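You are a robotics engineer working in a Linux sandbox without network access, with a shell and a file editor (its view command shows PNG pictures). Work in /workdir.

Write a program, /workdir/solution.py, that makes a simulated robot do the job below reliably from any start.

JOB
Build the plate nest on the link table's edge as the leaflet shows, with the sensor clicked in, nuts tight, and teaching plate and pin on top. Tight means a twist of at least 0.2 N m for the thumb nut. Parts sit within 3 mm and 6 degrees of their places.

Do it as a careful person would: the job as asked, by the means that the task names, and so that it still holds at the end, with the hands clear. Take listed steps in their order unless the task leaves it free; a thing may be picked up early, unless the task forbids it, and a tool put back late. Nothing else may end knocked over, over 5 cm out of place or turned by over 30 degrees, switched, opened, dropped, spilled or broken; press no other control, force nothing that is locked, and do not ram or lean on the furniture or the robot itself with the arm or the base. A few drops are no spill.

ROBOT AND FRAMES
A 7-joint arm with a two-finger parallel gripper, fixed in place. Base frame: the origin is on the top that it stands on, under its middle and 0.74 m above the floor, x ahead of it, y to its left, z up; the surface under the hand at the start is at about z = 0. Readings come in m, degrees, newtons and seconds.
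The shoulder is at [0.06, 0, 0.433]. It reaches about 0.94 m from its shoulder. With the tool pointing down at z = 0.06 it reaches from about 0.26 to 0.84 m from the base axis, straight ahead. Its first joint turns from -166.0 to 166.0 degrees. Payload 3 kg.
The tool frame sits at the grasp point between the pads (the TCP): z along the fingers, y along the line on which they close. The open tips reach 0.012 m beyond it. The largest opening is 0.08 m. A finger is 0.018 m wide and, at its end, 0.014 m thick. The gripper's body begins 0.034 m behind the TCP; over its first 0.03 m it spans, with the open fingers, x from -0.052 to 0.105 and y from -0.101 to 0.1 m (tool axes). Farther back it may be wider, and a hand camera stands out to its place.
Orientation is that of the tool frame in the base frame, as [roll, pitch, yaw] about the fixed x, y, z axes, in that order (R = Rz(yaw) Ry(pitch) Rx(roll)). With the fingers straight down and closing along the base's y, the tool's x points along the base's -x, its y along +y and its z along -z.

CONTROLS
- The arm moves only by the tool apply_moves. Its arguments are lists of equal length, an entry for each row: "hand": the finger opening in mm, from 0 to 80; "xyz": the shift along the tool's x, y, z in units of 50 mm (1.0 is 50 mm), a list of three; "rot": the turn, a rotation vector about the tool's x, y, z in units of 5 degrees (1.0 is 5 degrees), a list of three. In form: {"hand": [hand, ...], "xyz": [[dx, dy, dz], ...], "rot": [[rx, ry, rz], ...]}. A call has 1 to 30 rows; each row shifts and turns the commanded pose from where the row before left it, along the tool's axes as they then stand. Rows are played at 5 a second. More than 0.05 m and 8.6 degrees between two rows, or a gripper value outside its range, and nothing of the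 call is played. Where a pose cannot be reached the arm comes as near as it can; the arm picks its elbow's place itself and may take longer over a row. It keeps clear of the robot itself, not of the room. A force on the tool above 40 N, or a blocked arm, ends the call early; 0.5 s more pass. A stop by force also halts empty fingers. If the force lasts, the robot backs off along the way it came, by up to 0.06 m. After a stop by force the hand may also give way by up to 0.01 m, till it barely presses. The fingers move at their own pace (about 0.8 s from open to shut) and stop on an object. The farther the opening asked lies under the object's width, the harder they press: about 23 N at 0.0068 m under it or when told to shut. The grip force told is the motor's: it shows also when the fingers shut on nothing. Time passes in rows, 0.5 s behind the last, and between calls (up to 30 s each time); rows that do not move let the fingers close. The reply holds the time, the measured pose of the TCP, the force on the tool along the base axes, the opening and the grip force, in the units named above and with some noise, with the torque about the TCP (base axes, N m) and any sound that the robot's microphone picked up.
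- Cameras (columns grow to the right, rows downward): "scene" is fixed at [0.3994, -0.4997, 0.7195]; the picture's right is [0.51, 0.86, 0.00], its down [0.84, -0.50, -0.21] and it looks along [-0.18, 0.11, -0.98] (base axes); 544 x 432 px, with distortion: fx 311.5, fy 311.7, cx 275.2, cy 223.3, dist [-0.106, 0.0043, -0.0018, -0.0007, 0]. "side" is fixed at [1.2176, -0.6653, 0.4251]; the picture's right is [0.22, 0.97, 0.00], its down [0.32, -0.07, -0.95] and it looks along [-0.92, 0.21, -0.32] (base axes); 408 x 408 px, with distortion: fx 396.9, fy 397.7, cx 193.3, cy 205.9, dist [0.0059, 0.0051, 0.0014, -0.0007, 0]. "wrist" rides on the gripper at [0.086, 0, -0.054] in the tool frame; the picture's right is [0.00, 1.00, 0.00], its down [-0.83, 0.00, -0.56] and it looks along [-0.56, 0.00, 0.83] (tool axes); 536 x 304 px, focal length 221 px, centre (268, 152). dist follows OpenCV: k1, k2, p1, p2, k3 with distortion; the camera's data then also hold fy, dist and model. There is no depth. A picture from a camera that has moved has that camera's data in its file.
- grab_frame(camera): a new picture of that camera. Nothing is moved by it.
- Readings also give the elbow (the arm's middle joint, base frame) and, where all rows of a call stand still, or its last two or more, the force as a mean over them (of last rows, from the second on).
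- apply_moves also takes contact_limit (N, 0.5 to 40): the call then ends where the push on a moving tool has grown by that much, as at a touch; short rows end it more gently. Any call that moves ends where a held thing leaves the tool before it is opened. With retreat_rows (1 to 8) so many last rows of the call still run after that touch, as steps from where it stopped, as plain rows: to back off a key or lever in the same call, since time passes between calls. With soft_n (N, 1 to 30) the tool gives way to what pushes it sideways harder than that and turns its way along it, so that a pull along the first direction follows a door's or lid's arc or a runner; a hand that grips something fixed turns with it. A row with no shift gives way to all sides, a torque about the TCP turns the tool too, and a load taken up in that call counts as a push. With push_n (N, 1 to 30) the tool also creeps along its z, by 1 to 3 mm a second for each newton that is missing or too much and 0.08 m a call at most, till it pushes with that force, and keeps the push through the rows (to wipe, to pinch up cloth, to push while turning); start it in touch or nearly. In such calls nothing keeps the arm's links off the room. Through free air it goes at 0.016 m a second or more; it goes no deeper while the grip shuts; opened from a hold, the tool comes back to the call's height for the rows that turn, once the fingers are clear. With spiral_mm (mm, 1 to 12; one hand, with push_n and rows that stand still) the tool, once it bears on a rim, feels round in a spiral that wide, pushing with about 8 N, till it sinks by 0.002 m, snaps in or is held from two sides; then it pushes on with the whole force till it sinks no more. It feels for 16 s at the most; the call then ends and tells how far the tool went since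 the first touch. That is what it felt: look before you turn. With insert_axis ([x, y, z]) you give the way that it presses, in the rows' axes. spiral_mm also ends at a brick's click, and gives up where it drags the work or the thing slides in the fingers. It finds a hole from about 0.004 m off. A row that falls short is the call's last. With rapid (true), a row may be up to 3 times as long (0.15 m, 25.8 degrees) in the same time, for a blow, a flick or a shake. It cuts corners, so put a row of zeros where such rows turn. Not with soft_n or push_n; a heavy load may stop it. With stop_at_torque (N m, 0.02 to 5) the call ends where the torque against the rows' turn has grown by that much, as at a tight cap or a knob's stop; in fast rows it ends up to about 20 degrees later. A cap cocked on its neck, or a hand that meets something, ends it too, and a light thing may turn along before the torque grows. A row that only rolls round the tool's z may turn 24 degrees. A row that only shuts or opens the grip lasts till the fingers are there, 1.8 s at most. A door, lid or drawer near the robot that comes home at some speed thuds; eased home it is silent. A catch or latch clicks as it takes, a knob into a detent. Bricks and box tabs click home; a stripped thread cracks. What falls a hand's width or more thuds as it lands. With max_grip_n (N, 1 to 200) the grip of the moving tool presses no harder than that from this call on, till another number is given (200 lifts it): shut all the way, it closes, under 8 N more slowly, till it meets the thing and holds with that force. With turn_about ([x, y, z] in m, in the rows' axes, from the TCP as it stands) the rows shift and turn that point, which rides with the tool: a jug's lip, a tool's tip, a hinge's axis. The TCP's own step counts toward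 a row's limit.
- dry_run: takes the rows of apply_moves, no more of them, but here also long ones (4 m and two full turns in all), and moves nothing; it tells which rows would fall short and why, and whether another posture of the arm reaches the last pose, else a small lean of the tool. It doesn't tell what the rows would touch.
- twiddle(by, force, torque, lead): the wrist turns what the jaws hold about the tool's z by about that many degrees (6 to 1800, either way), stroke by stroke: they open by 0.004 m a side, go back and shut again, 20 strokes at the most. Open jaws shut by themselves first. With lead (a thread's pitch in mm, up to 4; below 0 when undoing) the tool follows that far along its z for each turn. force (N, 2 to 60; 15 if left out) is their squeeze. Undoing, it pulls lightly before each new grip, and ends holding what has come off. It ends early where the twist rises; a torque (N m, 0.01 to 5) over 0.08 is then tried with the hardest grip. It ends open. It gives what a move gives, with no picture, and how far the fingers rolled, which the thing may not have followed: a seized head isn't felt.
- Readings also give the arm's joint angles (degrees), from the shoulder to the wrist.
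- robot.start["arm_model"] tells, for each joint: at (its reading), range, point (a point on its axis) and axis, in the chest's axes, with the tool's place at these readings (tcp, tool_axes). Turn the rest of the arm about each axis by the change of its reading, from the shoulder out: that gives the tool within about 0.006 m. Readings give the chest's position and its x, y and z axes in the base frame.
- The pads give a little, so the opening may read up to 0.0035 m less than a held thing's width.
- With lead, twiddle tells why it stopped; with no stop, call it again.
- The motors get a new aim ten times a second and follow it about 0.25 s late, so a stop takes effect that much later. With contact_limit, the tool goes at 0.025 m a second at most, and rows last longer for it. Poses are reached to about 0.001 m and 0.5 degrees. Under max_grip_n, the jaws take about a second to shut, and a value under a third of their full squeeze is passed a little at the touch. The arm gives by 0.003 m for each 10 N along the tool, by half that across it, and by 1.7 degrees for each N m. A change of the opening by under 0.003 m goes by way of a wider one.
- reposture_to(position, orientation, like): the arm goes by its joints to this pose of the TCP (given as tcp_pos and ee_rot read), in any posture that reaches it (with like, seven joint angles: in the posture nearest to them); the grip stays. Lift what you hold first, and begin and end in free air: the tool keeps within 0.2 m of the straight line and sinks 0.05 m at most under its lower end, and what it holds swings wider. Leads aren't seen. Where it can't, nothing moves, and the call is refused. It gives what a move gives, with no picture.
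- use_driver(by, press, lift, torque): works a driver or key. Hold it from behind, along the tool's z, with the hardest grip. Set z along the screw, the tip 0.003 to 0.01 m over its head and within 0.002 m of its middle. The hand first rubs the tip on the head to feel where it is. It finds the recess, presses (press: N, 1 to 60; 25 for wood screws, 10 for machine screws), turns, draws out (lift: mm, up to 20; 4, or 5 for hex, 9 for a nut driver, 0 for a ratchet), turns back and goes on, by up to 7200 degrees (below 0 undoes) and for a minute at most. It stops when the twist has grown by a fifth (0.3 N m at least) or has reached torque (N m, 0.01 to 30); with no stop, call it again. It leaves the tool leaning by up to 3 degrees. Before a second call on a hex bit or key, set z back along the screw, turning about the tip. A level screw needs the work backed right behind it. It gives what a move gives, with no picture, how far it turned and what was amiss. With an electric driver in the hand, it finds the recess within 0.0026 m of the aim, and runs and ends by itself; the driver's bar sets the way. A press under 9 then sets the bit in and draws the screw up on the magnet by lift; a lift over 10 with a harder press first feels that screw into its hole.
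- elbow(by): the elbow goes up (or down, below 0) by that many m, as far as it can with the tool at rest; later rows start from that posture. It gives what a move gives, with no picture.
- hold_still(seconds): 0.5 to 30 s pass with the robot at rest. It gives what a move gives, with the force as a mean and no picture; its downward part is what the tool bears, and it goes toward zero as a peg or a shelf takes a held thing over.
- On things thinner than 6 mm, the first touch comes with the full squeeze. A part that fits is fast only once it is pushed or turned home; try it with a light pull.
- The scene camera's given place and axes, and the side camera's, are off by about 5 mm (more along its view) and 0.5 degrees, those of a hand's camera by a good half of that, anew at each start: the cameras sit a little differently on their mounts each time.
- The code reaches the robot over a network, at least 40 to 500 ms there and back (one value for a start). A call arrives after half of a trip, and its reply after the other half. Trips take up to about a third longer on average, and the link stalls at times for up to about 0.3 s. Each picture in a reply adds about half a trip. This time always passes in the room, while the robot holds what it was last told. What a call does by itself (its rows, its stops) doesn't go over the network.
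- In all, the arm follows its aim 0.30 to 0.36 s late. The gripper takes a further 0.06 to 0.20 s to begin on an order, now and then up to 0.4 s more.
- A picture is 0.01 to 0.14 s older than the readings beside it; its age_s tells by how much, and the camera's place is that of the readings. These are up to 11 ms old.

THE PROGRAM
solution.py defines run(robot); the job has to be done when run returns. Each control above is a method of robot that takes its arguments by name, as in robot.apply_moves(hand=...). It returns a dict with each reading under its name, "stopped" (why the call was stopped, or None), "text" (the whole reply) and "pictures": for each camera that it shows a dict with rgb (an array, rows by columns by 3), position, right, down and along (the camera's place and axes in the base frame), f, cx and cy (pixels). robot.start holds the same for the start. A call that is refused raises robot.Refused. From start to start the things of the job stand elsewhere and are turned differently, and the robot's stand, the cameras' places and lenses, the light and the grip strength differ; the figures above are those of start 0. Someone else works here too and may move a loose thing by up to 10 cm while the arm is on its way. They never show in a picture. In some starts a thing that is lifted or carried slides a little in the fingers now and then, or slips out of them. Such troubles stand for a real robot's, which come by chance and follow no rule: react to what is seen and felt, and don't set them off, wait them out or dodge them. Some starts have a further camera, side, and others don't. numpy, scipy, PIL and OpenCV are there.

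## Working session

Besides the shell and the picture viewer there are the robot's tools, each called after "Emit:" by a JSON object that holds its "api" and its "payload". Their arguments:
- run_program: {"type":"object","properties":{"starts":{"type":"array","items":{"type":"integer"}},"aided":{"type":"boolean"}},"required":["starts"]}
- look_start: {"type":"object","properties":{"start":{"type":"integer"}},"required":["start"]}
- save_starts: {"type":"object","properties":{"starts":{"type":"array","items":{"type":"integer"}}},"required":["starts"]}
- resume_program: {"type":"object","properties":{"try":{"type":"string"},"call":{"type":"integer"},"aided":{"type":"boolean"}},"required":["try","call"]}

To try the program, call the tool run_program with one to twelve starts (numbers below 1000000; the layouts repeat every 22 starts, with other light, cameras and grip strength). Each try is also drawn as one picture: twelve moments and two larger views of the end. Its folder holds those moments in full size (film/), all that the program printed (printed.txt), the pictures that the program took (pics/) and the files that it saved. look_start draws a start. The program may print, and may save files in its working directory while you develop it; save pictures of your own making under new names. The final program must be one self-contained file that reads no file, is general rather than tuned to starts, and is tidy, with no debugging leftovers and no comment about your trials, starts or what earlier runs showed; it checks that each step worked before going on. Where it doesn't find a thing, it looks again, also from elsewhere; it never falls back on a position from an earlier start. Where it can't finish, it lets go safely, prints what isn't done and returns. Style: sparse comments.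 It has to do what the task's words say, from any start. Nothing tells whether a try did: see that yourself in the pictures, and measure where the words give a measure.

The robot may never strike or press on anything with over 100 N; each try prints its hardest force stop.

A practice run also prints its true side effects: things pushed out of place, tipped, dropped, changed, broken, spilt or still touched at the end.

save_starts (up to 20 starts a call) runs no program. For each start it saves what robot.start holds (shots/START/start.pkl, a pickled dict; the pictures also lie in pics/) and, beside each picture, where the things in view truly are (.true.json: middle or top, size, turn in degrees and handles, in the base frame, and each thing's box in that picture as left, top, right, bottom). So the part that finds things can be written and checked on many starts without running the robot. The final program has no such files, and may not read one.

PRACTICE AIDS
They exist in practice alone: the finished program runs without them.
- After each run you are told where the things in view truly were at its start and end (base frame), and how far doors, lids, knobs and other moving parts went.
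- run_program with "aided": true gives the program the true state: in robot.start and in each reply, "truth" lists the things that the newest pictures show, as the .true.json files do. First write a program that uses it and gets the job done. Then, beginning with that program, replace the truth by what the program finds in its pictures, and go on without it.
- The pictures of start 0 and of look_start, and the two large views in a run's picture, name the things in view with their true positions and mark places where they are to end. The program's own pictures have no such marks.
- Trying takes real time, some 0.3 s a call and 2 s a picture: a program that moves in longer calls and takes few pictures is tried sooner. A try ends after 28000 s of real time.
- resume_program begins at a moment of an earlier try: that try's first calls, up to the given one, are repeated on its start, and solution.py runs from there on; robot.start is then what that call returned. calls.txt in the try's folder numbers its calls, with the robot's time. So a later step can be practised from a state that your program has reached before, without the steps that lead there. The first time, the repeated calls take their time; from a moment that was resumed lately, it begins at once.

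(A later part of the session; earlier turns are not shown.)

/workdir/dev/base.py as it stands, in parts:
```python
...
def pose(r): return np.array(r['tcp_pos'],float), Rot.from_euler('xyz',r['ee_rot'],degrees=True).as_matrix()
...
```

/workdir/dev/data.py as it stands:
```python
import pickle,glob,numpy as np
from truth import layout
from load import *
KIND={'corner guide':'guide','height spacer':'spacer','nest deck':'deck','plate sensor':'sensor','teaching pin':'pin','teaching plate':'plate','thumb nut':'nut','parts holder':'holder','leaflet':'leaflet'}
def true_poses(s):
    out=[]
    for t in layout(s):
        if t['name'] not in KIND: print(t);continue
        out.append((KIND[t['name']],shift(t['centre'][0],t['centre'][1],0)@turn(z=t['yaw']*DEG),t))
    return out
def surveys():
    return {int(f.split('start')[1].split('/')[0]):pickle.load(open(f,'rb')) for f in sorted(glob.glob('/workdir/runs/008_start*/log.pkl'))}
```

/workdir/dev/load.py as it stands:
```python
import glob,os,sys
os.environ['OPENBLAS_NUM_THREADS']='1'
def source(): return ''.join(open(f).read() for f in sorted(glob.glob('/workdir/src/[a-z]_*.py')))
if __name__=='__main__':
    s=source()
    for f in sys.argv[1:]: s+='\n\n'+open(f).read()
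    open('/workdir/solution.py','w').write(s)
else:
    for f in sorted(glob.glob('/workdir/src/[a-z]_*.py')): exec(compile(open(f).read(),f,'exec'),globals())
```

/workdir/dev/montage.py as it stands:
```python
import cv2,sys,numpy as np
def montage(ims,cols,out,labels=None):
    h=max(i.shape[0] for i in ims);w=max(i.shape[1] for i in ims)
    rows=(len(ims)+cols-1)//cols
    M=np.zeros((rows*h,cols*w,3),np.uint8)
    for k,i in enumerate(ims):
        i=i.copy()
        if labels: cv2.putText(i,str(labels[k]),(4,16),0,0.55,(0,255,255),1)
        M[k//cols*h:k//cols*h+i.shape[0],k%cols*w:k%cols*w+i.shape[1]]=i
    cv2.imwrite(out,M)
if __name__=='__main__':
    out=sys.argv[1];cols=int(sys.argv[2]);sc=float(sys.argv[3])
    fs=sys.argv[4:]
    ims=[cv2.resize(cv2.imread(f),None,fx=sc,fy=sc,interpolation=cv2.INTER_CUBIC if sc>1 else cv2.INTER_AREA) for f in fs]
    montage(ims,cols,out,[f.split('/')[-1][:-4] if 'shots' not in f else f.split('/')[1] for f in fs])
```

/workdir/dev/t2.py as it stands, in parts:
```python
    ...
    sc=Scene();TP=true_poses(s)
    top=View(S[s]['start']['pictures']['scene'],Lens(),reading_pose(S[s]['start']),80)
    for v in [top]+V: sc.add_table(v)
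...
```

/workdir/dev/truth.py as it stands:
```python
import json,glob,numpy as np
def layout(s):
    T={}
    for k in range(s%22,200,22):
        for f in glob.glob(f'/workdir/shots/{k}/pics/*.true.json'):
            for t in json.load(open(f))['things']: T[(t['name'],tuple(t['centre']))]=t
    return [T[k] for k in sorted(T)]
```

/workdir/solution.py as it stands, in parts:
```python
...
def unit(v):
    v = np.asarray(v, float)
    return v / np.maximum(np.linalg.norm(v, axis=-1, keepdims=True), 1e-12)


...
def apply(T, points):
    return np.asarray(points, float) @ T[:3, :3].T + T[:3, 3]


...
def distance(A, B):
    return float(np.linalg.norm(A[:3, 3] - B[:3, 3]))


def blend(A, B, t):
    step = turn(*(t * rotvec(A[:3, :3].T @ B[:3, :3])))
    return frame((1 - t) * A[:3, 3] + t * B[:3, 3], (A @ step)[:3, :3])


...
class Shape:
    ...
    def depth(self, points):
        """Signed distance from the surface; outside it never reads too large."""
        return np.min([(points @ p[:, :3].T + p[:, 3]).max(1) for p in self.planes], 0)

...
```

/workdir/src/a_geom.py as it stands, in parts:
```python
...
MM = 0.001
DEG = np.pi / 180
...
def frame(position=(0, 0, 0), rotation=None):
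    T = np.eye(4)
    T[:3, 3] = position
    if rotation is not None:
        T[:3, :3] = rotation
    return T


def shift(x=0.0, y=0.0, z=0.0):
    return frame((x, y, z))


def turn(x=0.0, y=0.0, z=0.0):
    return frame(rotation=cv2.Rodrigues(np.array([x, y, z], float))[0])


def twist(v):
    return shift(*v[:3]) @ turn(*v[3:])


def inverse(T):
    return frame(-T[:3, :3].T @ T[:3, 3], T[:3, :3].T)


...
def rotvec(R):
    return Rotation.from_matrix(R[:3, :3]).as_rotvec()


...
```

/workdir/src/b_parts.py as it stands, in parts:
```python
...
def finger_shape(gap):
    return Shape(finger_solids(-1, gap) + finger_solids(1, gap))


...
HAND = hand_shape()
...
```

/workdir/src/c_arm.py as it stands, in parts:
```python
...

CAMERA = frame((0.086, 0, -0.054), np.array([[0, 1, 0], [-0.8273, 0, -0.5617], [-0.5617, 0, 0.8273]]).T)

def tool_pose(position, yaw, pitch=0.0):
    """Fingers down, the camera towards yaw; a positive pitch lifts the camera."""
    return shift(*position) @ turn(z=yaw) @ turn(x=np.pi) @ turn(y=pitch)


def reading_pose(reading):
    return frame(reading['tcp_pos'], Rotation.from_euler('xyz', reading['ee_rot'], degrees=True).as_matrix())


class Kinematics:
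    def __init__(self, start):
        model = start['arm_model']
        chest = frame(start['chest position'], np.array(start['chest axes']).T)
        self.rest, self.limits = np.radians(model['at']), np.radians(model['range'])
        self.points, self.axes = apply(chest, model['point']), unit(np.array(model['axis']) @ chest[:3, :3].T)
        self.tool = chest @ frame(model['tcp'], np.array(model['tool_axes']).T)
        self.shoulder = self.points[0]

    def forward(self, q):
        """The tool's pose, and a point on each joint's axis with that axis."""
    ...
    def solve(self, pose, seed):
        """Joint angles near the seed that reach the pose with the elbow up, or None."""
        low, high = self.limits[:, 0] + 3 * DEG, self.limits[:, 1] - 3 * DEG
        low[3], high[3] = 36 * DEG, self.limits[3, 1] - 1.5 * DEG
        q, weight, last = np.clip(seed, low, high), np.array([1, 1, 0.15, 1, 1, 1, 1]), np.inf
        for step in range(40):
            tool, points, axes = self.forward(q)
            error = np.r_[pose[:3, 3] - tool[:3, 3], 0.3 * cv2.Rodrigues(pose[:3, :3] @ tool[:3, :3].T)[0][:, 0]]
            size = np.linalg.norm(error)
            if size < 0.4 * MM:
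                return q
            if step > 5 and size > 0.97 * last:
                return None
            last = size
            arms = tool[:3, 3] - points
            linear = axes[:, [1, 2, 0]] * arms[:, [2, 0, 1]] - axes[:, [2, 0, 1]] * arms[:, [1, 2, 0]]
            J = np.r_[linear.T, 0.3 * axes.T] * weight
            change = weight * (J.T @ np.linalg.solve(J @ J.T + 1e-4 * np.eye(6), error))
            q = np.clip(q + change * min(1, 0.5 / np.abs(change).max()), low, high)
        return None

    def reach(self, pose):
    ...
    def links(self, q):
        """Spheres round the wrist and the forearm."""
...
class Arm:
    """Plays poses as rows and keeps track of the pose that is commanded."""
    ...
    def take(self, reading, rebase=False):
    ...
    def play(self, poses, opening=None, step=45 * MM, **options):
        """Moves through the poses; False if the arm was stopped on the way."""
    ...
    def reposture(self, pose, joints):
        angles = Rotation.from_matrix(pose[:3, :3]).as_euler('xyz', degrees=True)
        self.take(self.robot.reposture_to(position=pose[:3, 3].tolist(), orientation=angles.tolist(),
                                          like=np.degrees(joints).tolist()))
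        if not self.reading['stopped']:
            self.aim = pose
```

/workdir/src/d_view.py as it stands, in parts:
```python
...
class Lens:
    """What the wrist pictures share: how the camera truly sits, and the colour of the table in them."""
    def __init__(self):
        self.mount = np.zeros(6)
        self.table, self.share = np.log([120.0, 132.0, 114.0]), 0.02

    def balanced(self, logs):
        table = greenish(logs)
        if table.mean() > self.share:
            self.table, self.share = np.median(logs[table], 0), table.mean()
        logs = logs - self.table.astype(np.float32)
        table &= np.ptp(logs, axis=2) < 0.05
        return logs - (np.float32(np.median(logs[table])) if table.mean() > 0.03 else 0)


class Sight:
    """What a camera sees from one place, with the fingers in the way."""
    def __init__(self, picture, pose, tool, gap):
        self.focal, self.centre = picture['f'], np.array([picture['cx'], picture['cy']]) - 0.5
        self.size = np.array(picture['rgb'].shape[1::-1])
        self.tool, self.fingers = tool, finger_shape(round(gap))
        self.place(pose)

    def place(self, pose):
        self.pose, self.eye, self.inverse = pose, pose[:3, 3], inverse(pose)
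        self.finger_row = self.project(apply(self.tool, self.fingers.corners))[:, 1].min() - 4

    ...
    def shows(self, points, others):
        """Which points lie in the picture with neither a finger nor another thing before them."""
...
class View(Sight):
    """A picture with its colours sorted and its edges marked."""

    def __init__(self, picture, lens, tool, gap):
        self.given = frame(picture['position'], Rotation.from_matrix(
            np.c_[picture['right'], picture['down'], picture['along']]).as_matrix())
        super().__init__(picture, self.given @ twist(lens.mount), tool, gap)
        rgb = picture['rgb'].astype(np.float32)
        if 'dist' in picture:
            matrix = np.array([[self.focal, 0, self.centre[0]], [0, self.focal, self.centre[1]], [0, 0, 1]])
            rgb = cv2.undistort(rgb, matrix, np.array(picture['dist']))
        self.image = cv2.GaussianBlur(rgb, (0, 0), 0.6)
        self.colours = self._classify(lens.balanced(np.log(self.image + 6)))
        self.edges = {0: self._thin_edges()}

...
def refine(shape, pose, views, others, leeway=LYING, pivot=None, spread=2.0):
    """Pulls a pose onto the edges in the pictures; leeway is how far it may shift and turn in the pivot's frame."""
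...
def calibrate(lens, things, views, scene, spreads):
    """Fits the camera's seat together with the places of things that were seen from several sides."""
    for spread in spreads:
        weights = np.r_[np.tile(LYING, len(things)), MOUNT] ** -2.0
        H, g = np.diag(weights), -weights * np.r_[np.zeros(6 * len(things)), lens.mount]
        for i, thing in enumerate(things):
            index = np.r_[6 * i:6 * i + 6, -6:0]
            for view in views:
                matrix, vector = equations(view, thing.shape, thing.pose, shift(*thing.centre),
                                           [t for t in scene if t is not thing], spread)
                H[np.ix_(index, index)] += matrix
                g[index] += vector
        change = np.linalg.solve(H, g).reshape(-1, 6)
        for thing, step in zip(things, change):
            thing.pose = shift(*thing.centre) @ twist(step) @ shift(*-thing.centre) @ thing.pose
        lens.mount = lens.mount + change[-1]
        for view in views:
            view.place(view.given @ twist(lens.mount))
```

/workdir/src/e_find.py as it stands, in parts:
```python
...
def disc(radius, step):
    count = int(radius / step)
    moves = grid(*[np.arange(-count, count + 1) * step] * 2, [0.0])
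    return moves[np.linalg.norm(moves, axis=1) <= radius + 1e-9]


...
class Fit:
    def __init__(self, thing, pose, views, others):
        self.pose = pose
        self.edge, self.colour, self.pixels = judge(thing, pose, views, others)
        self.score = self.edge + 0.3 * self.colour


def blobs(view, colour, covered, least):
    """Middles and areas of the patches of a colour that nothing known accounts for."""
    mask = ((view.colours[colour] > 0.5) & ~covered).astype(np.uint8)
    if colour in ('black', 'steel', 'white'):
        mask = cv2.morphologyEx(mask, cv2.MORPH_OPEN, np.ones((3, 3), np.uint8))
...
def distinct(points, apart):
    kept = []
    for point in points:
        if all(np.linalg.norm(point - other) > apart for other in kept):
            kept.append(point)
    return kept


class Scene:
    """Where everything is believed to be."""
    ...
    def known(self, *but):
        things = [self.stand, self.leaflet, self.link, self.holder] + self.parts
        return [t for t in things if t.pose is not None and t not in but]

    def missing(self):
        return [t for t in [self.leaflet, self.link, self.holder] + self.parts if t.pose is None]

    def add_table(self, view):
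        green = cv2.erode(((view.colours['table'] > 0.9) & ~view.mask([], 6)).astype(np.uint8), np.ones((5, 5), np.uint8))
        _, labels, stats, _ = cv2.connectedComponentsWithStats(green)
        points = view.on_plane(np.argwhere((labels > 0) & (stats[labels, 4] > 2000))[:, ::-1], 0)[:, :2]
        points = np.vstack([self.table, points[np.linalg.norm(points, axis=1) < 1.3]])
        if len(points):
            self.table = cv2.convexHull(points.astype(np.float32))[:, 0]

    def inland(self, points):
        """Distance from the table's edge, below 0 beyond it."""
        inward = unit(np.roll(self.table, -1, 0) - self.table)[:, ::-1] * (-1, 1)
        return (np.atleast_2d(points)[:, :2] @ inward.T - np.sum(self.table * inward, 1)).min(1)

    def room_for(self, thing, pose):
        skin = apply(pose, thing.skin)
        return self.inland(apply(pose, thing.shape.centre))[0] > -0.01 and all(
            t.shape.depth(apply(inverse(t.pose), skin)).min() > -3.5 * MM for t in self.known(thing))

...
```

```bash
cd /workdir && cat > /tmp/m.py <<'E'
import sys;sys.path.insert(0,'dev')
from data import *
for s in range(0,40,3):
    st=pickle.load(open(f'shots/{s}/start.pkl','rb'));p=st['pictures']['wrist']
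    C=inverse(reading_pose(st))@frame(p['position'],np.c_[p['right'],p['down'],p['along']])
    print(s,(C[:3,3]/MM).round(1),C[:3,2].round(3),p['f'],p['cx'],p['cy'],p['rgb'].shape,np.round(st['tcp_pos'],2))
E
python3 /tmp/m.py
cat > dev/x_settle.py <<'E'
def run(robot):
    arm=Arm(robot);K=arm.model
    def err(T):
        return f"{((arm.pose[:3,3]-T[:3,3])/MM).round(1)} {(rotvec(arm.pose@inverse(T))/DEG).round(1)} t{arm.reading['time']}"
    def go(T):
        q=K.reach(T)
        n=int(np.abs(q-arm.joints).max()/(7*DEG))+2
        arm.play([K.forward(arm.joints+(q-arm.joints)*i/n)[0] for i in range(1,n)]+[T,T])
        print('go',err(T),np.degrees(q).round(),arm.reading['joint angles'])
    for r,a,y,p in((.45,30,180,0),(.7,-20,60,10)):
        T=tool_pose((.06+r*np.cos(a*DEG),r*np.sin(a*DEG),.36),(a+y)*DEG,p*DEG);go(T)
        arm.take(robot.elbow(by=.3));print('elbow',err(T),arm.reading['joint angles'],arm.reading['text'][:150])
        arm.play([arm.aim]*2);print('still',err(T))
        for k in range(2):
            for i in range(3):
                e=inverse(arm.pose)@T;arm.play([arm.aim@e]*2);print('fix',err(T))
            T=shift(0,0,-.012)@T;arm.play([shift(0,0,-.012)@arm.aim],contact_limit=5);print('down',err(T))
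        T=shift(.002,-.001,0)@T;arm.play([shift(.002,-.001,0)@arm.aim]*2);print('side',err(T))
        arm.reposture(T,arm.joints);print('repost',err(T))
        T=shift(.001,.001,0)@T;arm.reposture(T,arm.joints);print('repost',err(T))
E
python3 dev/load.py dev/x_settle.py
```

```text
0 [ 85.6   0.9 -53.5] [-0.562 -0.001  0.827] 220.6 268.0 152.0 (304, 536, 3) [ 0.17 -0.48  0.38]
3 [ 85.3  -1.  -53.4] [-0.56  -0.001  0.828] 220.6 268.0 152.0 (304, 536, 3) [0.47 0.12 0.32]
6 [ 85.   -0.7 -53.5] [-0.564 -0.001  0.826] 220.6 268.0 152.0 (304, 536, 3) [0.14 0.42 0.34]
9 [ 84.7   0.6 -53.5] [-0.562 -0.001  0.827] 220.6 268.0 152.0 (304, 536, 3) [0.41 0.27 0.37]
12 [ 85.3  -0.5 -53.3] [-0.563 -0.     0.826] 220.6 268.0 152.0 (304, 536, 3) [0.44 0.   0.36]
15 [ 86.4  -1.8 -52.9] [-0.561 -0.     0.828] 220.6 268.0 152.0 (304, 536, 3) [ 0.39 -0.29  0.38]
18 [ 85.2   0.  -53.8] [-0.562 -0.001  0.827] 220.6 268.0 152.0 (304, 536, 3) [ 0.48 -0.08  0.36]
21 [ 87.1   0.3 -53.4] [-0.561 -0.     0.828] 220.6 268.0 152.0 (304, 536, 3) [0.1  0.43 0.33]
24 [ 87.5   0.4 -53.5] [-0.562  0.002  0.827] 220.6 268.0 152.0 (304, 536, 3) [0.38 0.4  0.3 ]
27 [ 87.   -1.4 -53.4] [-0.563  0.002  0.827] 220.6 268.0 152.0 (304, 536, 3) [0.43 0.15 0.31]
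30 [ 87.7  -0.3 -53.4] [-0.562 -0.001  0.827] 220.6 268.0 152.0 (304, 536, 3) [0.5  0.05 0.3 ]
33 [ 85.1  -1.1 -53.6] [-0.562 -0.     0.827] 220.6 268.0 152.0 (304, 536, 3) [ 0.28 -0.44  0.28]
36 [ 85.5  -1.6 -53.3] [-0.563 -0.002  0.826] 220.6 268.0 152.0 (304, 536, 3) [0.07 0.52 0.37]
39 [ 85.8   1.5 -53.2] [-0.563 -0.002  0.826] 220.6 268.0 152.0 (304, 536, 3) [ 0.48 -0.04  0.34]
```

Emit:
{"api": "run_program", "payload": {"starts": [0]}}

```text
start 0: the program ran to its end; ended at 55 s after 30 calls; force stops 0; side effects: none; picture: runs/009_start0/film.png
truly, at the start (base frame, m): height spacer middle [0.059, -0.31, 0.009], turned -179.0 degrees; nest deck middle [0.035, -0.192, 0.005], turned -176.0 degrees; corner guide middle [0.68, -0.52, 0.022], turned -105.0 degrees; corner guide middle [0.622, -0.535, 0.022], turned -26.0 degrees; corner guide middle [0.426, -0.524, 0.022], turned -104.0 degrees; corner guide middle [0.471, -0.556, 0.022], turned -5.0 degrees; teaching plate middle [0.542, -0.298, 0.015], turned -16.0 degrees; teaching pin middle [0.398, -0.444, 0.025], turned -105.0 degrees; plate sensor middle [0.727, -0.307, 0.018], turned 177.0 degrees; thumb nut middle [0.203, -0.487, 0.009], turned 57.0 degrees; thumb nut middle [0.366, -0.393, 0.009], turned -44.0 degrees
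truly, at the end (base frame, m): height spacer middle [0.059, -0.31, 0.009], turned -179.0 degrees; nest deck middle [0.035, -0.192, 0.005], turned -176.0 degrees; corner guide middle [0.68, -0.52, 0.022], turned -105.0 degrees; corner guide middle [0.622, -0.535, 0.022], turned -26.0 degrees; corner guide middle [0.426, -0.524, 0.022], turned -104.0 degrees; corner guide middle [0.471, -0.556, 0.022], turned -5.0 degrees; teaching plate middle [0.542, -0.298, 0.015], turned -16.0 degrees; teaching pin middle [0.398, -0.444, 0.025], turned -105.0 degrees; plate sensor middle [0.727, -0.307, 0.018], turned 177.0 degrees; thumb nut middle [0.203, -0.487, 0.009], turned 57.0 degrees; thumb nut middle [0.366, -0.393, 0.009], turned -44.0 degrees; parts holder middle [0.6, -0.43, 0.01], turned 0.0 degrees
go [-0.2 -0.3 -0.1] [-0.1  0.1 -0. ] t8.5 [ 30. -11.   0. 143.   0.  49.  -0.] [-23.0, -18.2, 52.4, 142.0, 18.6, 50.9, -14.0]
elbow [ 0.3 -0.4 -0.5] [-0.1  0.1 -0. ] t10.0 [-14.3, -15.4, 43.9, 142.3, 13.9, 49.8, -10.6] time: 10.0
tcp_pos: [0.45, 0.2246, 0.3595]
ee_rot: [-180.0, -0.1, -150.0]
ft_force: [-0.6, -0.1, -0.7]
wrist_torque: [-0.03, -0.04, 0.0]
finger_gap: 0
still [ 0.3 -0.4 -0.6] [-0.1  0.1 -0. ] t11.4
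fix [-0.3  0.   0.2] [-0.1  0.1 -0. ] t13.0
fix [-0.3  0.   0.2] [-0.1  0.1 -0. ] t14.4
fix [ 0.6 -0.4  0.1] [ 0.3 -0.2  0. ] t15.7
down [-0.2  0.7  0.2] [ 0.4 -0.1  0. ] t17.2
fix [0.7 0.3 0.3] [-0.2 -0.4  0.1] t18.6
fix [ 0.3 -0.6 -0.5] [-0.1  0.1 -0. ] t20.0
fix [-1.  -0.8  0. ] [-0.1  0.1 -0. ] t21.5
down [-2.  -0.6 -0.1] [-0.1  0.1 -0. ] t22.9
side [-1.2 -1.  -0.2] [-0.1  0.1 -0. ] t24.3
repost [ 0.1 -0.7 -0.4] [-0.1  0.1 -0. ] t25.6
repost [ 0.2  0.3 -0.4] [-0.1  0.1 -0. ] t26.8
go [ 0.6 -0.1  0.6] [0.  0.3 0. ] t36.6 [-22.  28.   0.  92.  10.  56. 113.] [-29.9, 28.3, 9.7, 91.2, 4.9, 56.4, 116.0]
elbow [0.7 0.1 0.8] [-0.1  0.2  0. ] t37.9 [-29.9, 28.2, 9.7, 91.3, 4.9, 56.4, 115.9] time: 37.9
tcp_pos: [0.7185, -0.2393, 0.3608]
ee_rot: [-179.9, -9.8, 40.0]
ft_force: [-0.2, 0.6, -0.1]
wrist_torque: [0.03, -0.04, -0.01]
finger_gap: 
still [0.6 0.  0.8] [-0.1  0.2  0. ] t39.3
fix [0.2 0.3 0.3] [-0.  -0.3  0.1] t40.7
fix [-0.4 -0.6  0.1] [ 0.1 -0.2  0.1] t42.2
fix [-0.9  1.  -1.1] [0.2 0.2 0.1] t43.6
down [-0.8  0.7 -1.1] [0.3 0.3 0.1] t45.1
fix [ 0.3  0.1 -0.2] [-0.4 -0.  -0.5] t46.5
fix [-0.4 -0.7 -0.4] [0.3 0.1 0.2] t48.0
fix [0.1 0.  0.7] [-0.3  0.   0.1] t49.4
down [0.1 0.  0.7] [-0.2 -0.1  0.1] t50.9
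side [0.  0.1 0.5] [-0.2 -0.1  0.1] t52.3
repost [-0.1  0.1  0.5] [-0.2 -0.1  0.1] t53.6
repost [ 0.4  0.2 -0.1] [-0.2 -0.1  0.1] t54.8
```

```bash
cd /workdir && cat > /tmp/m.py <<'E'
import sys;sys.path.insert(0,'dev')
from data import *
S=surveys()
for s in (1,3,6,11):
    K=Kinematics(S[s]['start'])
    for l in [dict(pic=S[s]['start']['pictures']['wrist'],pose=reading_pose(S[s]['start']))]+S[s]['log']:
        p=l['pic']
        C=inverse(l['pose'])@frame(p['position'],np.c_[p['right'],p['down'],p['along']])
        print(s,(C[:3,3]/MM).round(1),(rotvec(inverse(CAMERA)@C)/DEG).round(2),l['pose'][:3,3].round(2))
L=pickle.load(open('runs/006_start0/log.pkl','rb'))
for l in L[:14]:
    p=l['pic'];T=frame(l['tcp'],l['R']);C=inverse(T)@frame(p['position'],np.c_[p['right'],p['down'],p['along']]);print(l['tag'],(C[:3,3]/MM).round(1),((T@C)[:3,3]/MM-(T@CAMERA)[:3,3]/MM).round(1),T[:3,3].round(2),T[:3,0].round(1))
E
python3 /tmp/m.py
```

```text
1 [ 86.4  -1.7 -53.2] [ 0.01 -0.08 -0.05] [0.15 0.51 0.32]
1 [ 86.9  -1.3 -52.9] [ 0.12 -0.1  -0.01] [0.4  0.27 0.35]
1 [ 87.5  -0.3 -52.6] [0.06 0.06 0.04] [0.18 0.41 0.35]
1 [ 87.6   0.9 -52.9] [0.01 0.19 0.03] [-0.08  0.41  0.35]
1 [ 87.6   0.6 -52.9] [-0.14  0.09  0.03] [-0.06  0.65  0.31]
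1 [ 87.5  -0.7 -52.7] [ 0.09 -0.05  0.04] [0.25 0.63 0.31]
1 [ 87.1  -1.8 -52.9] [ 0.08 -0.04 -0.05] [0.51 0.48 0.31]
3 [ 85.3  -1.  -53.4] [ 0.1  -0.05 -0.1 ] [0.47 0.12 0.32]
3 [ 85.5  -1.2 -53.7] [ 0.08 -0.07 -0.04] [0.47 0.12 0.35]
3 [ 86.   -1.5 -53.3] [0.05 0.06 0.  ] [0.34 0.33 0.35]
3 [ 86.9  -0.8 -53.2] [ 0.04  0.13 -0.01] [0.09 0.43 0.35]
3 [ 87.3  -1.  -53.6] [-0.12  0.08 -0.07] [0.2  0.64 0.31]
3 [ 86.3  -1.6 -53.4] [ 0.07  0.01 -0.03] [0.48 0.51 0.31]
3 [ 85.8  -1.4 -53.4] [ 0.11  0.01 -0.01] [0.67 0.27 0.31]
6 [ 85.   -0.7 -53.5] [-0.13 -0.05  0.1 ] [0.14 0.42 0.34]
6 [ 85.2  -0.3 -53.7] [ 0.03 -0.31  0.07] [0.44 0.19 0.35]
6 [ 85.4  -1.3 -53.6] [-0.08 -0.03  0.09] [0.27 0.38 0.35]
6 [ 86.5  -1.3 -53.1] [-0.14  0.09 -0.  ] [0.02 0.43 0.35]
6 [ 86.5  -1.2 -53.1] [-0.09 -0.13 -0.06] [0.08 0.66 0.31]
6 [ 86.1  -0.6 -53.5] [-0.22 -0.3  -0.04] [0.38 0.58 0.31]
6 [ 85.4  -1.2 -53.3] [-0.14 -0.08  0.08] [0.6  0.37 0.31]
11 [ 87.5   0.4 -53.5] [-0.05 -0.   -0.02] [ 0.49 -0.05  0.37]
11 [ 87.   -0.9 -52.9] [-0.09 -0.06  0.06] [ 0.28 -0.37  0.35]
11 [ 87.3  -0.  -52.7] [-0.07  0.05  0.03] [ 0.45 -0.18  0.35]
11 [ 86.6   0.9 -53. ] [-0.    0.08  0.01] [0.48 0.08 0.35]
11 [ 87.3   0.5 -53. ] [-0.12 -0.03  0.05] [0.72 0.03 0.31]
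11 [ 87.2  -0.1 -53.4] [-0.02 -0.04  0.01] [ 0.66 -0.27  0.31]
11 [ 87.4  -0.8 -53.1] [-0.08 -0.1   0.03] [ 0.47 -0.51  0.31]
link [ 85.6   1.  -53.9] [ 0.3  1.  -0.2] [ 0.29 -0.35  0.27] [-0.9 -0.   0.4]
link [ 85.1  -0.3 -53.9] [ 0.3  0.9 -0.1] [ 0.28 -0.43  0.25] [-0. -1.  0.]
link [ 85.8   1.  -53.8] [ 0.1  1.  -0.3] [ 0.32 -0.35  0.17] [-0.8  0.   0.6]
link [ 85.1  -0.4 -52.8] [ 0.4  0.9 -1.2] [ 0.28 -0.36  0.15] [-0. -1.  0.]
link [ 85.3  -0.1 -52.9] [ 0.6  0.9 -0.8] [ 0.26 -0.4   0.15] [-0.5 -0.8 -0.4]
link [ 85.6   1.2 -53.3] [ 0.6  1.2 -0.6] [ 0.24 -0.35  0.15] [-1.  -0.  -0.3]
link [ 86.3  -1.3 -53.2] [ 0.6  1.2 -0.8] [ 0.32 -0.36  0.16] [ 0.9 -0.3 -0.2]
spacer [ 85.6   1.1 -54.1] [ 0.4  1.1 -0.1] [ 0.1  -0.31  0.06] [-0.8  0.   0.6]
spacer [ 86.1   1.2 -53.5] [-0.   1.2 -0.6] [ 0.05 -0.31  0.08] [-1.  -0.  -0.2]
deck [ 85.6   0.9 -53.7] [ 0.1  0.9 -0.5] [ 0.08 -0.19  0.1 ] [-0.8  0.   0.6]
deck [ 85.1   0.3 -53.5] [ 0.3  1.  -0.4] [ 0.02 -0.22  0.1 ] [-0.5 -0.9 -0.2]
nut [ 85.3   1.5 -53.6] [ 0.4  1.5 -0.7] [ 0.25 -0.49  0.05] [-0.8 -0.   0.6]
nut [ 85.8   1.1 -53.7] [ 0.3  1.1 -0.3] [ 0.2  -0.49  0.07] [-1.  -0.  -0.2]
nut [ 85.5   1.3 -52.6] [ 0.3  1.7 -1. ] [ 0.18 -0.5   0.07] [-0.8 -0.4 -0.5]
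```

```bash
cd /workdir && python3 - <<'E'
s=open('src/d_view.py').read()
s=s.replace("""        self.given = frame(picture['position'], Rotation.from_matrix(
            np.c_[picture['right'], picture['down'], picture['along']]).as_matrix())
        super().__init__(picture, self.given @ twist(lens.mount), tool, gap)
        rgb = picture['rgb'].astype(np.float32)
        if 'dist' in picture:
""","""        super().__init__(picture, lens.camera(tool), tool, gap)
        rgb = picture['rgb'].astype(np.float32)
        if fixed:
            self.place(frame(picture['position'], np.c_[picture['right'], picture['down'], picture['along']]))
        if 'dist' in picture:
""").replace("def __init__(self, picture, lens, tool, gap):","def __init__(self, picture, lens, tool, gap, fixed=False):")
s=s.replace("view.place(view.given @ twist(lens.mount))","view.place(lens.camera(view.tool))")
s=s.replace("""    def balanced(self""","""    def camera(self, tool):
        return tool @ CAMERA @ twist(self.mount)

    def balanced(self""")
open('src/d_view.py','w').write(s)
s=open('src/c_arm.py').read()
s=s.replace("CAMERA = frame((0.086, 0, -0.054), np.array([[0, 1, 0], [-0.8273, 0, -0.5617], [-0.5617, 0, 0.8273]]).T)","CAMERA = shift(0.086, 0, -0.0535) @ turn(y=-34.18 * DEG) @ turn(z=90 * DEG)")
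open('src/c_arm.py','w').write(s)
s=open('dev/t2.py').read()
s=s.replace("reading_pose(S[s]['start']),80)","reading_pose(S[s]['start']),80,True)")
open('dev/t2.py','w').write(s)
E
python3 -c "
import sys;sys.path.insert(0,'dev')
from load import *;print(CAMERA.round(4))"
export ONLY="link table leaflet parts holder deck plate spacer sensor first nut second nut red guide";(python3 dev/t2.py 1 3 4 5 6 7 > /tmp/o1 &  python3 dev/t2.py 8 9 11 13 14 17 > /tmp/o2; wait); cat /tmp/o1 /tmp/o2 | grep -v "leaflet\|holder\|deck\|plate\|first" | cut -c1-62
```

```text
[[ 0.     -0.8273 -0.5618  0.086 ]
 [ 1.      0.      0.      0.    ]
 [ 0.     -0.5618  0.8273 -0.0535]
 [ 0.      0.      0.      1.    ]]
start 1 2.6
  link table          e0.46 c0.73 px3927 err   0.0    0 | e0.0
   mount [ 1.7 -1.2  2.3] [ 0.14  0.12 -0.5 ]
  spacer              e0.61 c0.94 px 672 err   1.4  180 |  2 1
  red guide           e0.31 c0.82 px 392 err   0.8    1 |  2 0
  sensor              e0.21 c0.79 px 168 err   5.5  117 |  1 0
  second nut          e0.52 c0.97 px 307 err   2.6    3 |  1 0
start 3 2.2
  link table          e0.43 c0.67 px4185 err   0.0    0 | e0.0
   mount [0.9 0.6 1.3] [-0.15 -0.   -0.03]
  spacer              e0.64 c0.96 px 846 err   1.0  180 |  1 0
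  red guide           e0.36 c0.84 px1133 err   2.2    0 |  2 2
  sensor              e0.24 c0.81 px 186 err   2.7   77 |  1 0
  second nut          e0.59 c0.72 px 389 err   1.3   10 |  1 0
start 4 2.1
  link table          e0.46 c0.70 px4255 err   0.0    0 | e0.0
   mount [-1.3 -2.7 -0.8] [ 0.03 -0.02 -0.08]
  spacer              e0.65 c0.94 px1107 err   1.2    0 |  1 1
  red guide           e0.50 c0.86 px 151 err   0.7    0 |  1 0
  sensor              e0.23 c0.91 px 141 err   1.6   85 |  1 0
  second nut          e0.57 c0.98 px 334 err   0.7   86 |  1 0
start 5 2.3
  link table          e0.29 c0.71 px3639 err   0.0    0 | e0.0
   mount [-1.3  0.7  4.1] [ 0.01  0.18 -0.05]
  spacer              e0.70 c0.95 px 835 err   0.7    0 |  1 1
  red guide           e0.37 c0.89 px 450 err   1.4    1 |  1 0
  sensor              e0.39 c0.90 px 200 err   1.3  171 |  1 0
  second nut          e0.55 c0.98 px 312 err   1.1   56 |  2 0
start 6 2.2
  link table          e0.36 c0.68 px4015 err   0.0    0 | e0.0
   mount [-3.4  1.2 -2.7] [0.02 0.03 0.25]
  spacer              e0.45 c0.94 px 666 err   4.0  180 |  2 1
  red guide           e0.27 c0.82 px 262 err   3.8    3 |  1 0
  sensor              e0.23 c0.93 px 228 err   4.5   78 |  1 0
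  second nut          e0.34 c0.66 px 250 err   4.1   47 |  1 0
start 7 2.1
  link table          e0.26 c0.68 px3982 err   0.0    0 | e0.0
   mount [ 1.6 -0.9 -4. ] [0.   0.15 0.1 ]
  spacer              e0.61 c0.98 px1087 err   1.3    0 |  3 3
  red guide           e0.37 c0.91 px 479 err   1.7    0 |  1 0
  sensor              e0.33 c0.89 px 544 err   2.6  132 |  1 0
  second nut          e0.52 c0.78 px 443 err   1.3  122 |  1 0
start 8 2.6
  link table          e0.52 c0.66 px4010 err   0.0    0 | e0.0
   mount [ 1.6 -0.9  0.1] [ 0.12  0.05 -0.1 ]
  spacer              e0.63 c0.96 px1245 err   1.6    0 |  2 2
  red guide           e0.37 c0.89 px 560 err   1.3    1 |  1 0
  sensor              e0.21 c0.89 px 418 err   0.8   48 |  1 0
  second nut          e0.58 c0.79 px 500 err   1.0   13 |  1 0
start 9 2.2
  link table          e0.39 c0.65 px4047 err   0.0    0 | e0.0
   mount [-0.   1.3  3.3] [-0.25 -0.26  0.16]
  spacer              e0.71 c0.96 px 739 err   1.3  180 |  2 1
  red guide           e0.38 c0.87 px 740 err   0.6    0 |  1 0
  sensor              e0.20 c0.91 px 157 err   1.1   79 |  1 0
  second nut          e0.54 c0.77 px 460 err   0.6   58 |  1 0
start 11 2.1
  link table          e0.31 c0.71 px3074 err   0.0    0 | e0.0
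   mount [ 0.8 -0.5  2.2] [-0.3   0.09  0.31]
  spacer              e0.67 c0.97 px 824 err   2.7    0 |  1 0
  red guide           e0.31 c0.86 px 524 err   1.3    1 |  1 0
  sensor              e0.26 c0.86 px  30 err   2.2  172 |  1 0
  second nut          e0.41 c0.93 px  91 err   2.4  100 |  1 0
start 13 2.1
  link table          e0.32 c0.68 px2421 err   0.0    0 | e0.1
   mount [ 0.3  0.  -1.9] [ 0.19 -0.2  -0.35]
  spacer              e0.68 c0.97 px1110 err   2.1    0 |  1 0
  red guide           e0.40 c0.84 px 491 err   0.9    0 |  1 0
  sensor              e0.21 c0.94 px 148 err   2.1  137 |  1 0
  second nut          e0.56 c0.66 px 239 err   1.2   12 |  1 0
start 14 2.4
  link table          e0.45 c0.72 px4351 err   0.0    0 | e0.0
   mount [ 2.4 -2.4 -1.4] [ 0.08  0.03 -0.14]
  spacer              e0.66 c0.96 px 675 err   0.7    0 |  2 2
  red guide           e0.41 c0.90 px 475 err   0.5    1 |  1 0
  sensor              e0.23 c0.89 px 144 err   1.5  143 |  1 0
  second nut          e0.49 c0.95 px 327 err   1.0  166 |  3 0
start 17 2.2
  link table          e0.44 c0.71 px2315 err   0.0    0 | e0.0
  spacer              e0.46 c0.96 px 826 err   1.3    0 |  1 0
  red guide           e0.33 c0.89 px 443 err   2.2    0 |  1 0
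  sensor              e0.31 c0.89 px 219 err   0.6  106 |  1 0
  second nut          e0.29 c0.97 px 312 err   2.2   84 | e0.2
```

```bash
cd /workdir && python3 - <<'E'
s=open('src/c_arm.py').read()
s=s.replace("low, high = self.limits[:, 0] + 3 * DEG, self.limits[:, 1] - 3 * DEG\n        low[3], high[3] = 36 * DEG, self.limits[3, 1] - 1.5 * DEG\n        q, weight, last = np.clip(seed, low, high)",
"q, weight, last = np.clip(seed, self.low, self.high)").replace("np.abs(change).max()), low, high)","np.abs(change).max()), self.low, self.high)")
s=s.replace("""        self.rest, self.limits = np.radians(model['at']), np.radians(model['range'])
""","""        self.rest = np.radians(model['at'])
        self.low = np.radians(np.maximum(np.array(model['range'])[:, 0] + 4, [-360, -360, -360, 33, -360, -360, -360]))
        self.high = np.radians(np.array(model['range'])[:, 1] - [4, 4, 4, 1.5, 4, 4, 4])
""")
open('src/c_arm.py','w').write(s)
E
cat > src/f_room.py <<'E'


# ---------------------------------------------------------------- free space

AMPLE = 20 * MM


def raised(pose, height):
    return shift(z=height) @ pose


class Room:
    """The space that the known things leave for the arm."""

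    def __init__(self, things, model):
        self.things, self.model = things, model
        self.skins = [apply(t.pose, t.skin) for t in things]
        self.low = np.array([skin.min(0) - t.berth for skin, t in zip(self.skins, things)])
        self.high = np.array([skin.max(0) + t.berth for skin, t in zip(self.skins, things)])

    def _near(self, low, high):
        index = np.flatnonzero(np.all((self.low < high + AMPLE) & (self.high > low - AMPLE), axis=1))
        return [(self.things[i], self.skins[i]) for i in index]

    def gap(self, shape, pose):
        """The distance from a shape to the nearest thing, up to AMPLE."""
        corners, to_local, gap = apply(pose, shape.corners), inverse(pose), AMPLE
        for thing, skin in self._near(corners.min(0), corners.max(0)):
            local = to_local[:3, :3] @ skin.T + to_local[:3, 3:]
            beyond = np.maximum(shape.low[:, None] - local, local - shape.high[:, None]).max(0)
            local = local[:, beyond < gap + thing.berth]
            if local.size:
                gap = min(gap, shape.depth(local.T).min() - thing.berth)
        return gap

    def hand_gap(self, tool, opening):
        """What is left between the hand and anything else; below 0 if it comes too near."""
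        fingers = finger_shape(round(opening))
        if apply(tool, fingers.corners)[:, 2].min() < 0.5 * MM or apply(tool, HAND.corners)[:, 2].min() < 2.5 * MM:
            return -AMPLE
        gap = self.gap(fingers, tool) - 0.7 * MM
        return gap if gap < 0 else min(gap, self.gap(HAND, tool) - 3 * MM)

    def arm_clear(self, joints):
        centres, radii = self.model.links(joints)
        return np.all(centres[:, 2] > radii + 0.01) and all(
            np.all(t.bulk.depth(apply(inverse(t.pose), centres)) > radii + t.berth)
            for t, _ in self._near((centres - radii[:, None]).min(0), (centres + radii[:, None]).max(0)))

    def posture(self, tool):
        """Joint angles that reach the pose with the arm clear, or None."""
        joints = self.model.reach(tool)
        return joints if joints is not None and self.arm_clear(joints) else None

    def margin(self, tool, opening, load):
        gap = self.hand_gap(tool, opening)
        return gap if load is None or gap < 0 else min(gap, self.gap(load.shape, tool @ load.grip))

    def line_clear(self, start, end, opening, load):
        """Whether a straight move keeps its distance, as far as its ends allow."""
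        count = int(distance(start, end) / 0.015) + 2
        margins = [self.margin(blend(start, end, i / count), opening, load) for i in range(count + 1)]
        return min(margins[1:-1]) > min(margins[0], margins[-1], 5 * MM) - 1 * MM

    def swing_clear(self, start, end, opening, load, floor):
        count = int(np.abs(end - start) @ [0.8, 0.8, 0.6, 0.5, 0.25, 0.25, 0.15] / 0.025) + 1
        for i in sorted(range(count + 1), key=lambda i: abs(i - count / 2)):
            joints = start + (end - start) * i / count
            tool = self.model.forward(joints)[0]
            if tool[2, 3] < floor or self.margin(tool, opening, load) < 12 * MM or not self.arm_clear(joints):
                return False
        return True

    def lifts(self, tool, height, opening, load):
        """A pose at least that high, and its joint angles, that a straight line from the tool leads to."""
        outward = (tool[:3, 3] - self.model.shoulder) * (1, 1, 0)
        radius, rise = np.linalg.norm(outward), max(height - tool[2, 3], 0)
        ease = np.clip(np.clip(radius, 0.36, 0.7) - radius, -rise, rise) * unit(outward)
        for move in (np.zeros(3), ease, -0.8 * rise * tool[:3, 2] * (1, 1, 0)):
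            pose = shift(*move) @ raised(tool, rise)
            joints = self.posture(pose) if self.margin(pose, opening, load) > 12 * MM else None
            if joints is not None and (not rise or self.line_clear(tool, pose, opening, load)):
                return pose, joints
        return None

    def route(self, start, joints, goal, opening, load, floor):
        """The lowest way to the goal: where to rise to, and the postures to swing through from there."""
        for height in (0.0, 0.12, 0.15, 0.19, 0.24, 0.29, 0.34, 0.38):
            first = self.lifts(start, max(height, floor), opening, load)
            last = first and self.lifts(goal, max(height, floor), opening, load)
            if last:
                begin = self.model.solve(first[0], joints)
                begin = first[1] if begin is None else begin
                if self.swing_clear(begin, last[1], opening, load, max(floor - 0.025, 0.07)):
                    hops = int(np.abs(last[1] - begin) @ [1, 0.5, 1, 0.3, 0.2, 0.2, 0.1] / (75 * DEG)) + 1
                    postures = [begin + (last[1] - begin) * i / hops for i in range(1, hops)]
                    return first[0], [(self.model.forward(q)[0], q) for q in postures] + [last]
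        return None
E
cat > src/g_look.py <<'E'


# ---------------------------------------------------------------- moving about and looking

class Trouble(Exception):
    """A step went wrong and has to be begun afresh."""


class Explorer:
    """Moves the hand through free space and keeps the scene up to date from its pictures."""

    def __init__(self, robot):
        self.robot, self.arm, self.lens, self.scene = robot, Arm(robot), Lens(), Scene()
        self.optics = robot.start['pictures']['wrist']
        self.overview = View(robot.start['pictures']['scene'], Lens(), self.arm.pose, self.arm.gap, fixed=True)
        self.scene.add_table(self.overview)
        self.views, self.held = [], None

    def room(self, *but):
        return Room(self.scene.known(self.held, *but), self.arm.model)

    def floor(self):
        """Until the tall things are known the hand stays above them."""
        return 0.33 if self.scene.leaflet.pose is None or self.scene.link.pose is None else 0.0

    def travel(self, goal, opening=None):
        arm = self.arm
        opening = arm.opening if opening is None else opening
        width = arm.gap if self.held else max(opening, arm.gap)
        route = self.room().route(arm.pose, arm.joints, goal, width, self.held, self.floor())
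        if route is None:
            raise Trouble('there is no free way for the arm')
        rise, swings = route
        if distance(rise, arm.pose) > 2 * MM or opening != arm.opening:
            self.move([rise], opening)
        for pose, joints in swings:
            arm.reposture(pose, joints)
            if arm.reading['stopped']:
                raise Trouble('the arm met something')
        if distance(arm.aim, goal) > 0.1 * MM:
            self.move([goal] * 3)

    def move(self, poses, opening=None, **options):
        if not self.arm.play(poses, opening, **options):
            raise Trouble('the arm met something')

    def look(self):
        picture = self.robot.grab_frame(camera='wrist')['pictures']['wrist']
        view = View(picture, self.lens, self.arm.pose, self.arm.gap + 2 * bool(self.held))
        self.views = self.views[-19:] + [view]
        return view

    def viewpoints(self, aim, ranges):
        """Sights of a point from all round."""
        for span, pitch, yaw in itertools.product(ranges, (30, 5), range(0, 360, 30)):
            camera = self.lens.camera(tool_pose((0, 0, 0), yaw * DEG, pitch * DEG))
            place = aim - span * unit(camera[:3, 2] - 0.12 * camera[:3, 1]) - camera[:3, 3]
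            place[2] = max(place[2], self.floor())
            tool = tool_pose(place, yaw * DEG, pitch * DEG)
            yield Sight(self.optics, self.lens.camera(tool), tool, 80)

    def visit(self, sights, worth):
        """Takes a picture from the best of the sights that the arm can get to."""
        room, options = self.room(), []
        for value, sight in sorted(((worth(s), s) for s in sights), key=lambda pair: -pair[0]):
            joints = room.posture(sight.tool) if value > 0 and room.hand_gap(sight.tool, 80) > 14 * MM else None
            if joints is not None:
                options.append((value / (1 + 0.08 * np.abs(joints - self.arm.joints).sum()), sight.tool))
            if len(options) == 8:
                break
        for _, tool in sorted(options, key=lambda option: -option[0]):
            if room.route(self.arm.pose, self.arm.joints, tool, 80, None, self.floor()):
                self.travel(tool, 80)
                return self.look()
        return None

    def look_closer(self, thing):
        spots, others = apply(thing.pose, thing.spots), self.scene.known(thing)
        before = [unit(view.eye - thing.centre) for view in self.views if view.shows(spots, others).mean() > 0.5]

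        def worth(sight):
            ray = sight.eye - thing.centre
            novelty = min([np.linalg.norm(unit(ray) - earlier) for earlier in before] + [0.6])
            return sight.shows(spots, others).mean() ** 2 * (0.2 + novelty) / np.linalg.norm(ray)

        span = 0.15 + 1.5 * thing.shape.radius
        return self.visit(self.viewpoints(thing.centre, (span, span + 0.06)), worth)

    def look_further(self, around, ranges):
        """Looks at the stretch of table that has been seen least."""
        scene, shoulder = self.scene, self.arm.model.shoulder
        cells = disc(0.9, 0.025) + (shoulder[0], shoulder[1], 0.015)
        cells = cells[scene.inland(cells) > 0]
        for thing in scene.known():
            cells = cells[thing.bulk.depth(apply(inverse(thing.pose), cells)) > 3 * MM]

        def seen(sight):
            return sight.shows(cells, scene.known()) * (0.4 / np.linalg.norm(cells - sight.eye, axis=1)) ** 2

        need = np.exp(-1.5 * sum(map(seen, self.views), np.zeros(len(cells))))
        if around is not None:
            centre, radius = around
            need /= 1 + (np.linalg.norm((cells - centre)[:, :2], axis=1) / radius) ** 4
        nearby = np.linalg.norm(cells[::3, None] - cells, axis=2) < 0.35 * min(ranges)
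        aims = distinct(cells[::3][np.argsort(-(nearby @ need))], 0.4 * min(ranges))[:4]
        sights = [sight for aim in aims for sight in self.viewpoints(aim, ranges)]
        return self.visit(sights, lambda sight: need @ np.minimum(seen(sight), 1))

    def locate(self, thing, fits):
        """Gives a thing the best place that the pictures offer, and tells how well it fits."""
        key = thing.kind, thing.colour
        if key not in fits:
            views = self.views + [self.overview] * (thing is self.scene.leaflet)
            fits[key] = sorted(self.scene.fits(thing, views), key=lambda fit: -fit.score)
        for fit in fits[key]:
            if fit.likely and self.scene.room_for(thing, fit.pose):
                thing.pose = fit.pose
                return fit
        return None

    def confirm(self, thing, fits):
        """Finds a thing; where the pictures leave a doubt it looks from nearer."""
        doubted = []
        for _ in range(4):
            thing.pose = None
            fit = self.locate(thing, fits)
            note(thing, fit, truth(thing))
            if fit is None or fit.sure or sum(distance(fit.pose, pose) < 0.012 for pose in doubted) > 1:
                return
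            doubted.append(fit.pose)
            if not self.look_closer(thing):
                return
            fits.clear()
        thing.pose = None

    def survey(self, around=None):
        """Looks over the table till everything is found, or the pictures bring nothing more."""
        scene = self.scene
        for turn_number in range(16):
            if not scene.missing():
                return
            focus = around or (scene.link.pose is not None and (scene.link.centre, 0.42)) or None
            view = self.look_further(focus, (0.4,) if turn_number < 8 or self.floor() else (0.24,))
            if view:
                scene.add_table(view)
            fits = {}
            for thing in scene.missing():
                if thing in (scene.link, scene.leaflet) or not self.floor():
                    self.confirm(thing, fits)

    def calibrate(self):
        """Learns how the camera sits from pictures of the link table with only the last joint turned."""
        link, views, room = self.scene.link, [], self.room()
        place = apply(link.pose, (0, 0, 0.155))
        outward = np.arctan2(*(place - self.arm.model.shoulder)[1::-1])
        for roll in (-190, -100, -10, 80):
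            tool = tool_pose(place, outward + (180 - roll) * DEG)
            if room.hand_gap(tool, 80) > 13 * MM and room.posture(tool) is not None:
                self.travel(tool, 80)
                views.append(self.look())
        calibrate(self.lens, [link], views, self.scene.known(), (6, 4, 3, 2, 1.4, 1, 0.7, 0.7, 0.7))
        for view in self.views:
            view.place(self.lens.camera(view.tool))
        for thing in self.scene.parts:
            if thing.pose is not None:
                thing.pose = refine(thing.shape, thing.pose, self.views, self.scene.known(thing))
        note('mount', (self.lens.mount[:3] / MM).round(2), (self.lens.mount[3:] / DEG).round(2),
             [Fit(link, link.pose, [view], self.scene.known(link)) for view in views])
E
python3 - <<'E'
s=open('/workdir/src/e_find.py').read()
s=s.replace("""        self.score = self.edge + 0.3 * self.colour
""","""        self.score = self.edge + 0.3 * self.colour
        self.likely = self.edge > 0.14 and self.colour > 0.3
        self.sure = self.edge > 0.27 and self.pixels > 9000 * thing.shape.radius

    def __repr__(self):
        return f'e{self.edge:.2f} c{self.colour:.2f} px{self.pixels:.0f} at {self.pose[:3, 3].round(4)}'
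""")
s=s.replace("""        return [t for t in [self.leaflet, self.link, self.holder] + self.parts if t.pose is None]
""","""        parts = sorted(self.parts, key=lambda t: (t.colour == 'steel', t.colour == 'black', -t.shape.radius))
        return [t for t in [self.leaflet, self.link, self.holder] + parts if t.pose is None]
""")
open('/workdir/src/e_find.py','w').write(s)
E
cat > dev/rec.py <<'E'
import pickle,time,traceback
TRUE=[];T0=[time.time(),None]
def note(*a):
    r=T0[1]
    print(f'[{len(r.log)}]' if r else '',*a,flush=True)
def truth(thing):
    return ''
class Recorder:
    def __init__(s,robot): s.robot,s.start,s.Refused,s.log=robot,robot.start,robot.Refused,[]
    def __getattr__(s,name):
        def call(**kw):
            t=time.process_time()
            try: r=getattr(s.robot,name)(**kw)
            except s.Refused as e:
                s.log.append((name,kw,str(e),t));note('REFUSED',name,str(e)[:200]);raise
            s.log.append((name,kw,r,t))
            if r.get('stopped'): note('STOP',name,str(r['stopped'])[:140])
            return r
        return call
_run=run
def run(robot):
    r=Recorder(robot);T0[1]=r
    try: _run(r)
    except Exception: traceback.print_exc(file=__import__('sys').stdout)
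    finally:
        pickle.dump(dict(start=r.start,log=r.log),open('log.pkl','wb'));print('cpu',round(time.process_time()),'real',round(time.time()-T0[0]),'calls',len(r.log))
E
cat > dev/x_survey.py <<'E'
def run(robot):
    e=Explorer(robot);e.look();e.survey();note('missing',e.scene.missing());e.calibrate()
    pickle.dump({t.name:t.pose for t in e.scene.known()},open('poses.pkl','wb'))
E
cat > dev/fake.py <<'E'
"""kinematic stand-in that returns stored pictures: only to catch crashes"""
import sys;sys.path.insert(0,'dev')
import pickle,numpy as np
ns={};exec(compile(open('solution.py').read(),'solution.py','exec'),ns)
class R:
    class Refused(Exception):pass
    def __init__(s,start):
        s.start=start;s.T=ns['reading_pose'](start);s.K=ns['Kinematics'](start);s.q=np.radians(start['joint angles']);s.gap=80;s.n=0
    def rd(s):
        s.n+=1
        if s.n>12: raise SystemExit
        return {'stopped':None,'tcp_pos':s.T[:3,3],'ee_rot':ns['Rotation'].from_matrix(s.T[:3,:3]).as_euler('xyz',degrees=True),'joint angles':np.degrees(s.q),'finger_gap':s.gap/1e3}
    def apply_moves(s,hand,xyz,rot,**k):
        for a,b in zip(xyz,rot): s.T=s.T@ns['twist'](np.r_[np.array(a)*.05,np.radians(b)*5])
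        s.q=s.K.reach(s.T);print('moves',len(hand),s.T[:3,3].round(3));return s.rd()
    def reposture_to(s,position,orientation,like):
        s.T=ns['reading_pose'](dict(tcp_pos=position,ee_rot=orientation));s.q=np.radians(like);print('rep',np.round(position,3),np.round(like));return s.rd()
    def grab_frame(s,camera): return s.start
import os;st=pickle.load(open(f'shots/{sys.argv[1]}/start.pkl','rb'));os.chdir('/tmp');ns['run'](R(st))
E
python3 dev/load.py dev/x_survey.py dev/rec.py && time python3 dev/fake.py 3
```

```text
moves 1 [0.469 0.122 0.33 ]
rep [0.217 0.367 0.33 ] [ 56. -14.   1. 152.  40.  52.  59.]
[4] leaflet None 
[4] link table None 
rep [0.242 0.158 0.33 ] [ 38. -27.   0. 160.   4.  77.   6.]
[6] leaflet None 
[6] link table None 
rep [0.328 0.442 0.368] [ 52.   6.   1. 119.  19.  70.  44.]
rep [0.267 0.717 0.33 ] [67. 40.  1. 78. 33. 62. 82.]
[9] leaflet None 
[9] link table None 
rep [0.018 0.59  0.37 ] [ 86.   9.   1. 119.  40.  52.  76.]
rep [-0.099  0.35   0.33 ] [105. -21.   1. 160.  46.  42.  71.]
[12] leaflet None 
[12] link table None 
rep [0.194 0.32  0.327] [ 57. -24.   1. 161.  35.  51.  53.]
rep [0.348 0.096 0.324] [  8. -27.   1. 162.  23.  60.  36.]
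rep [ 0.275 -0.143  0.324] [-41. -30.   0. 163.  12.  70.  18.]
rep [ 0.06  -0.216  0.33 ] [-90. -32.  -0. 164.  -0.  79.   0.]
[17] leaflet None 
[17] link table None 
rep [ 0.343 -0.227  0.357] [-43. -15.   0. 145.   9.  69.  27.]
rep [0.563 0.084 0.366] [  4.   1.   0. 126.  17.  60.  53.]
cpu 20 real 18 calls 18
real	0m19.186s
user	0m19.612s
sys	0m0.489s
```

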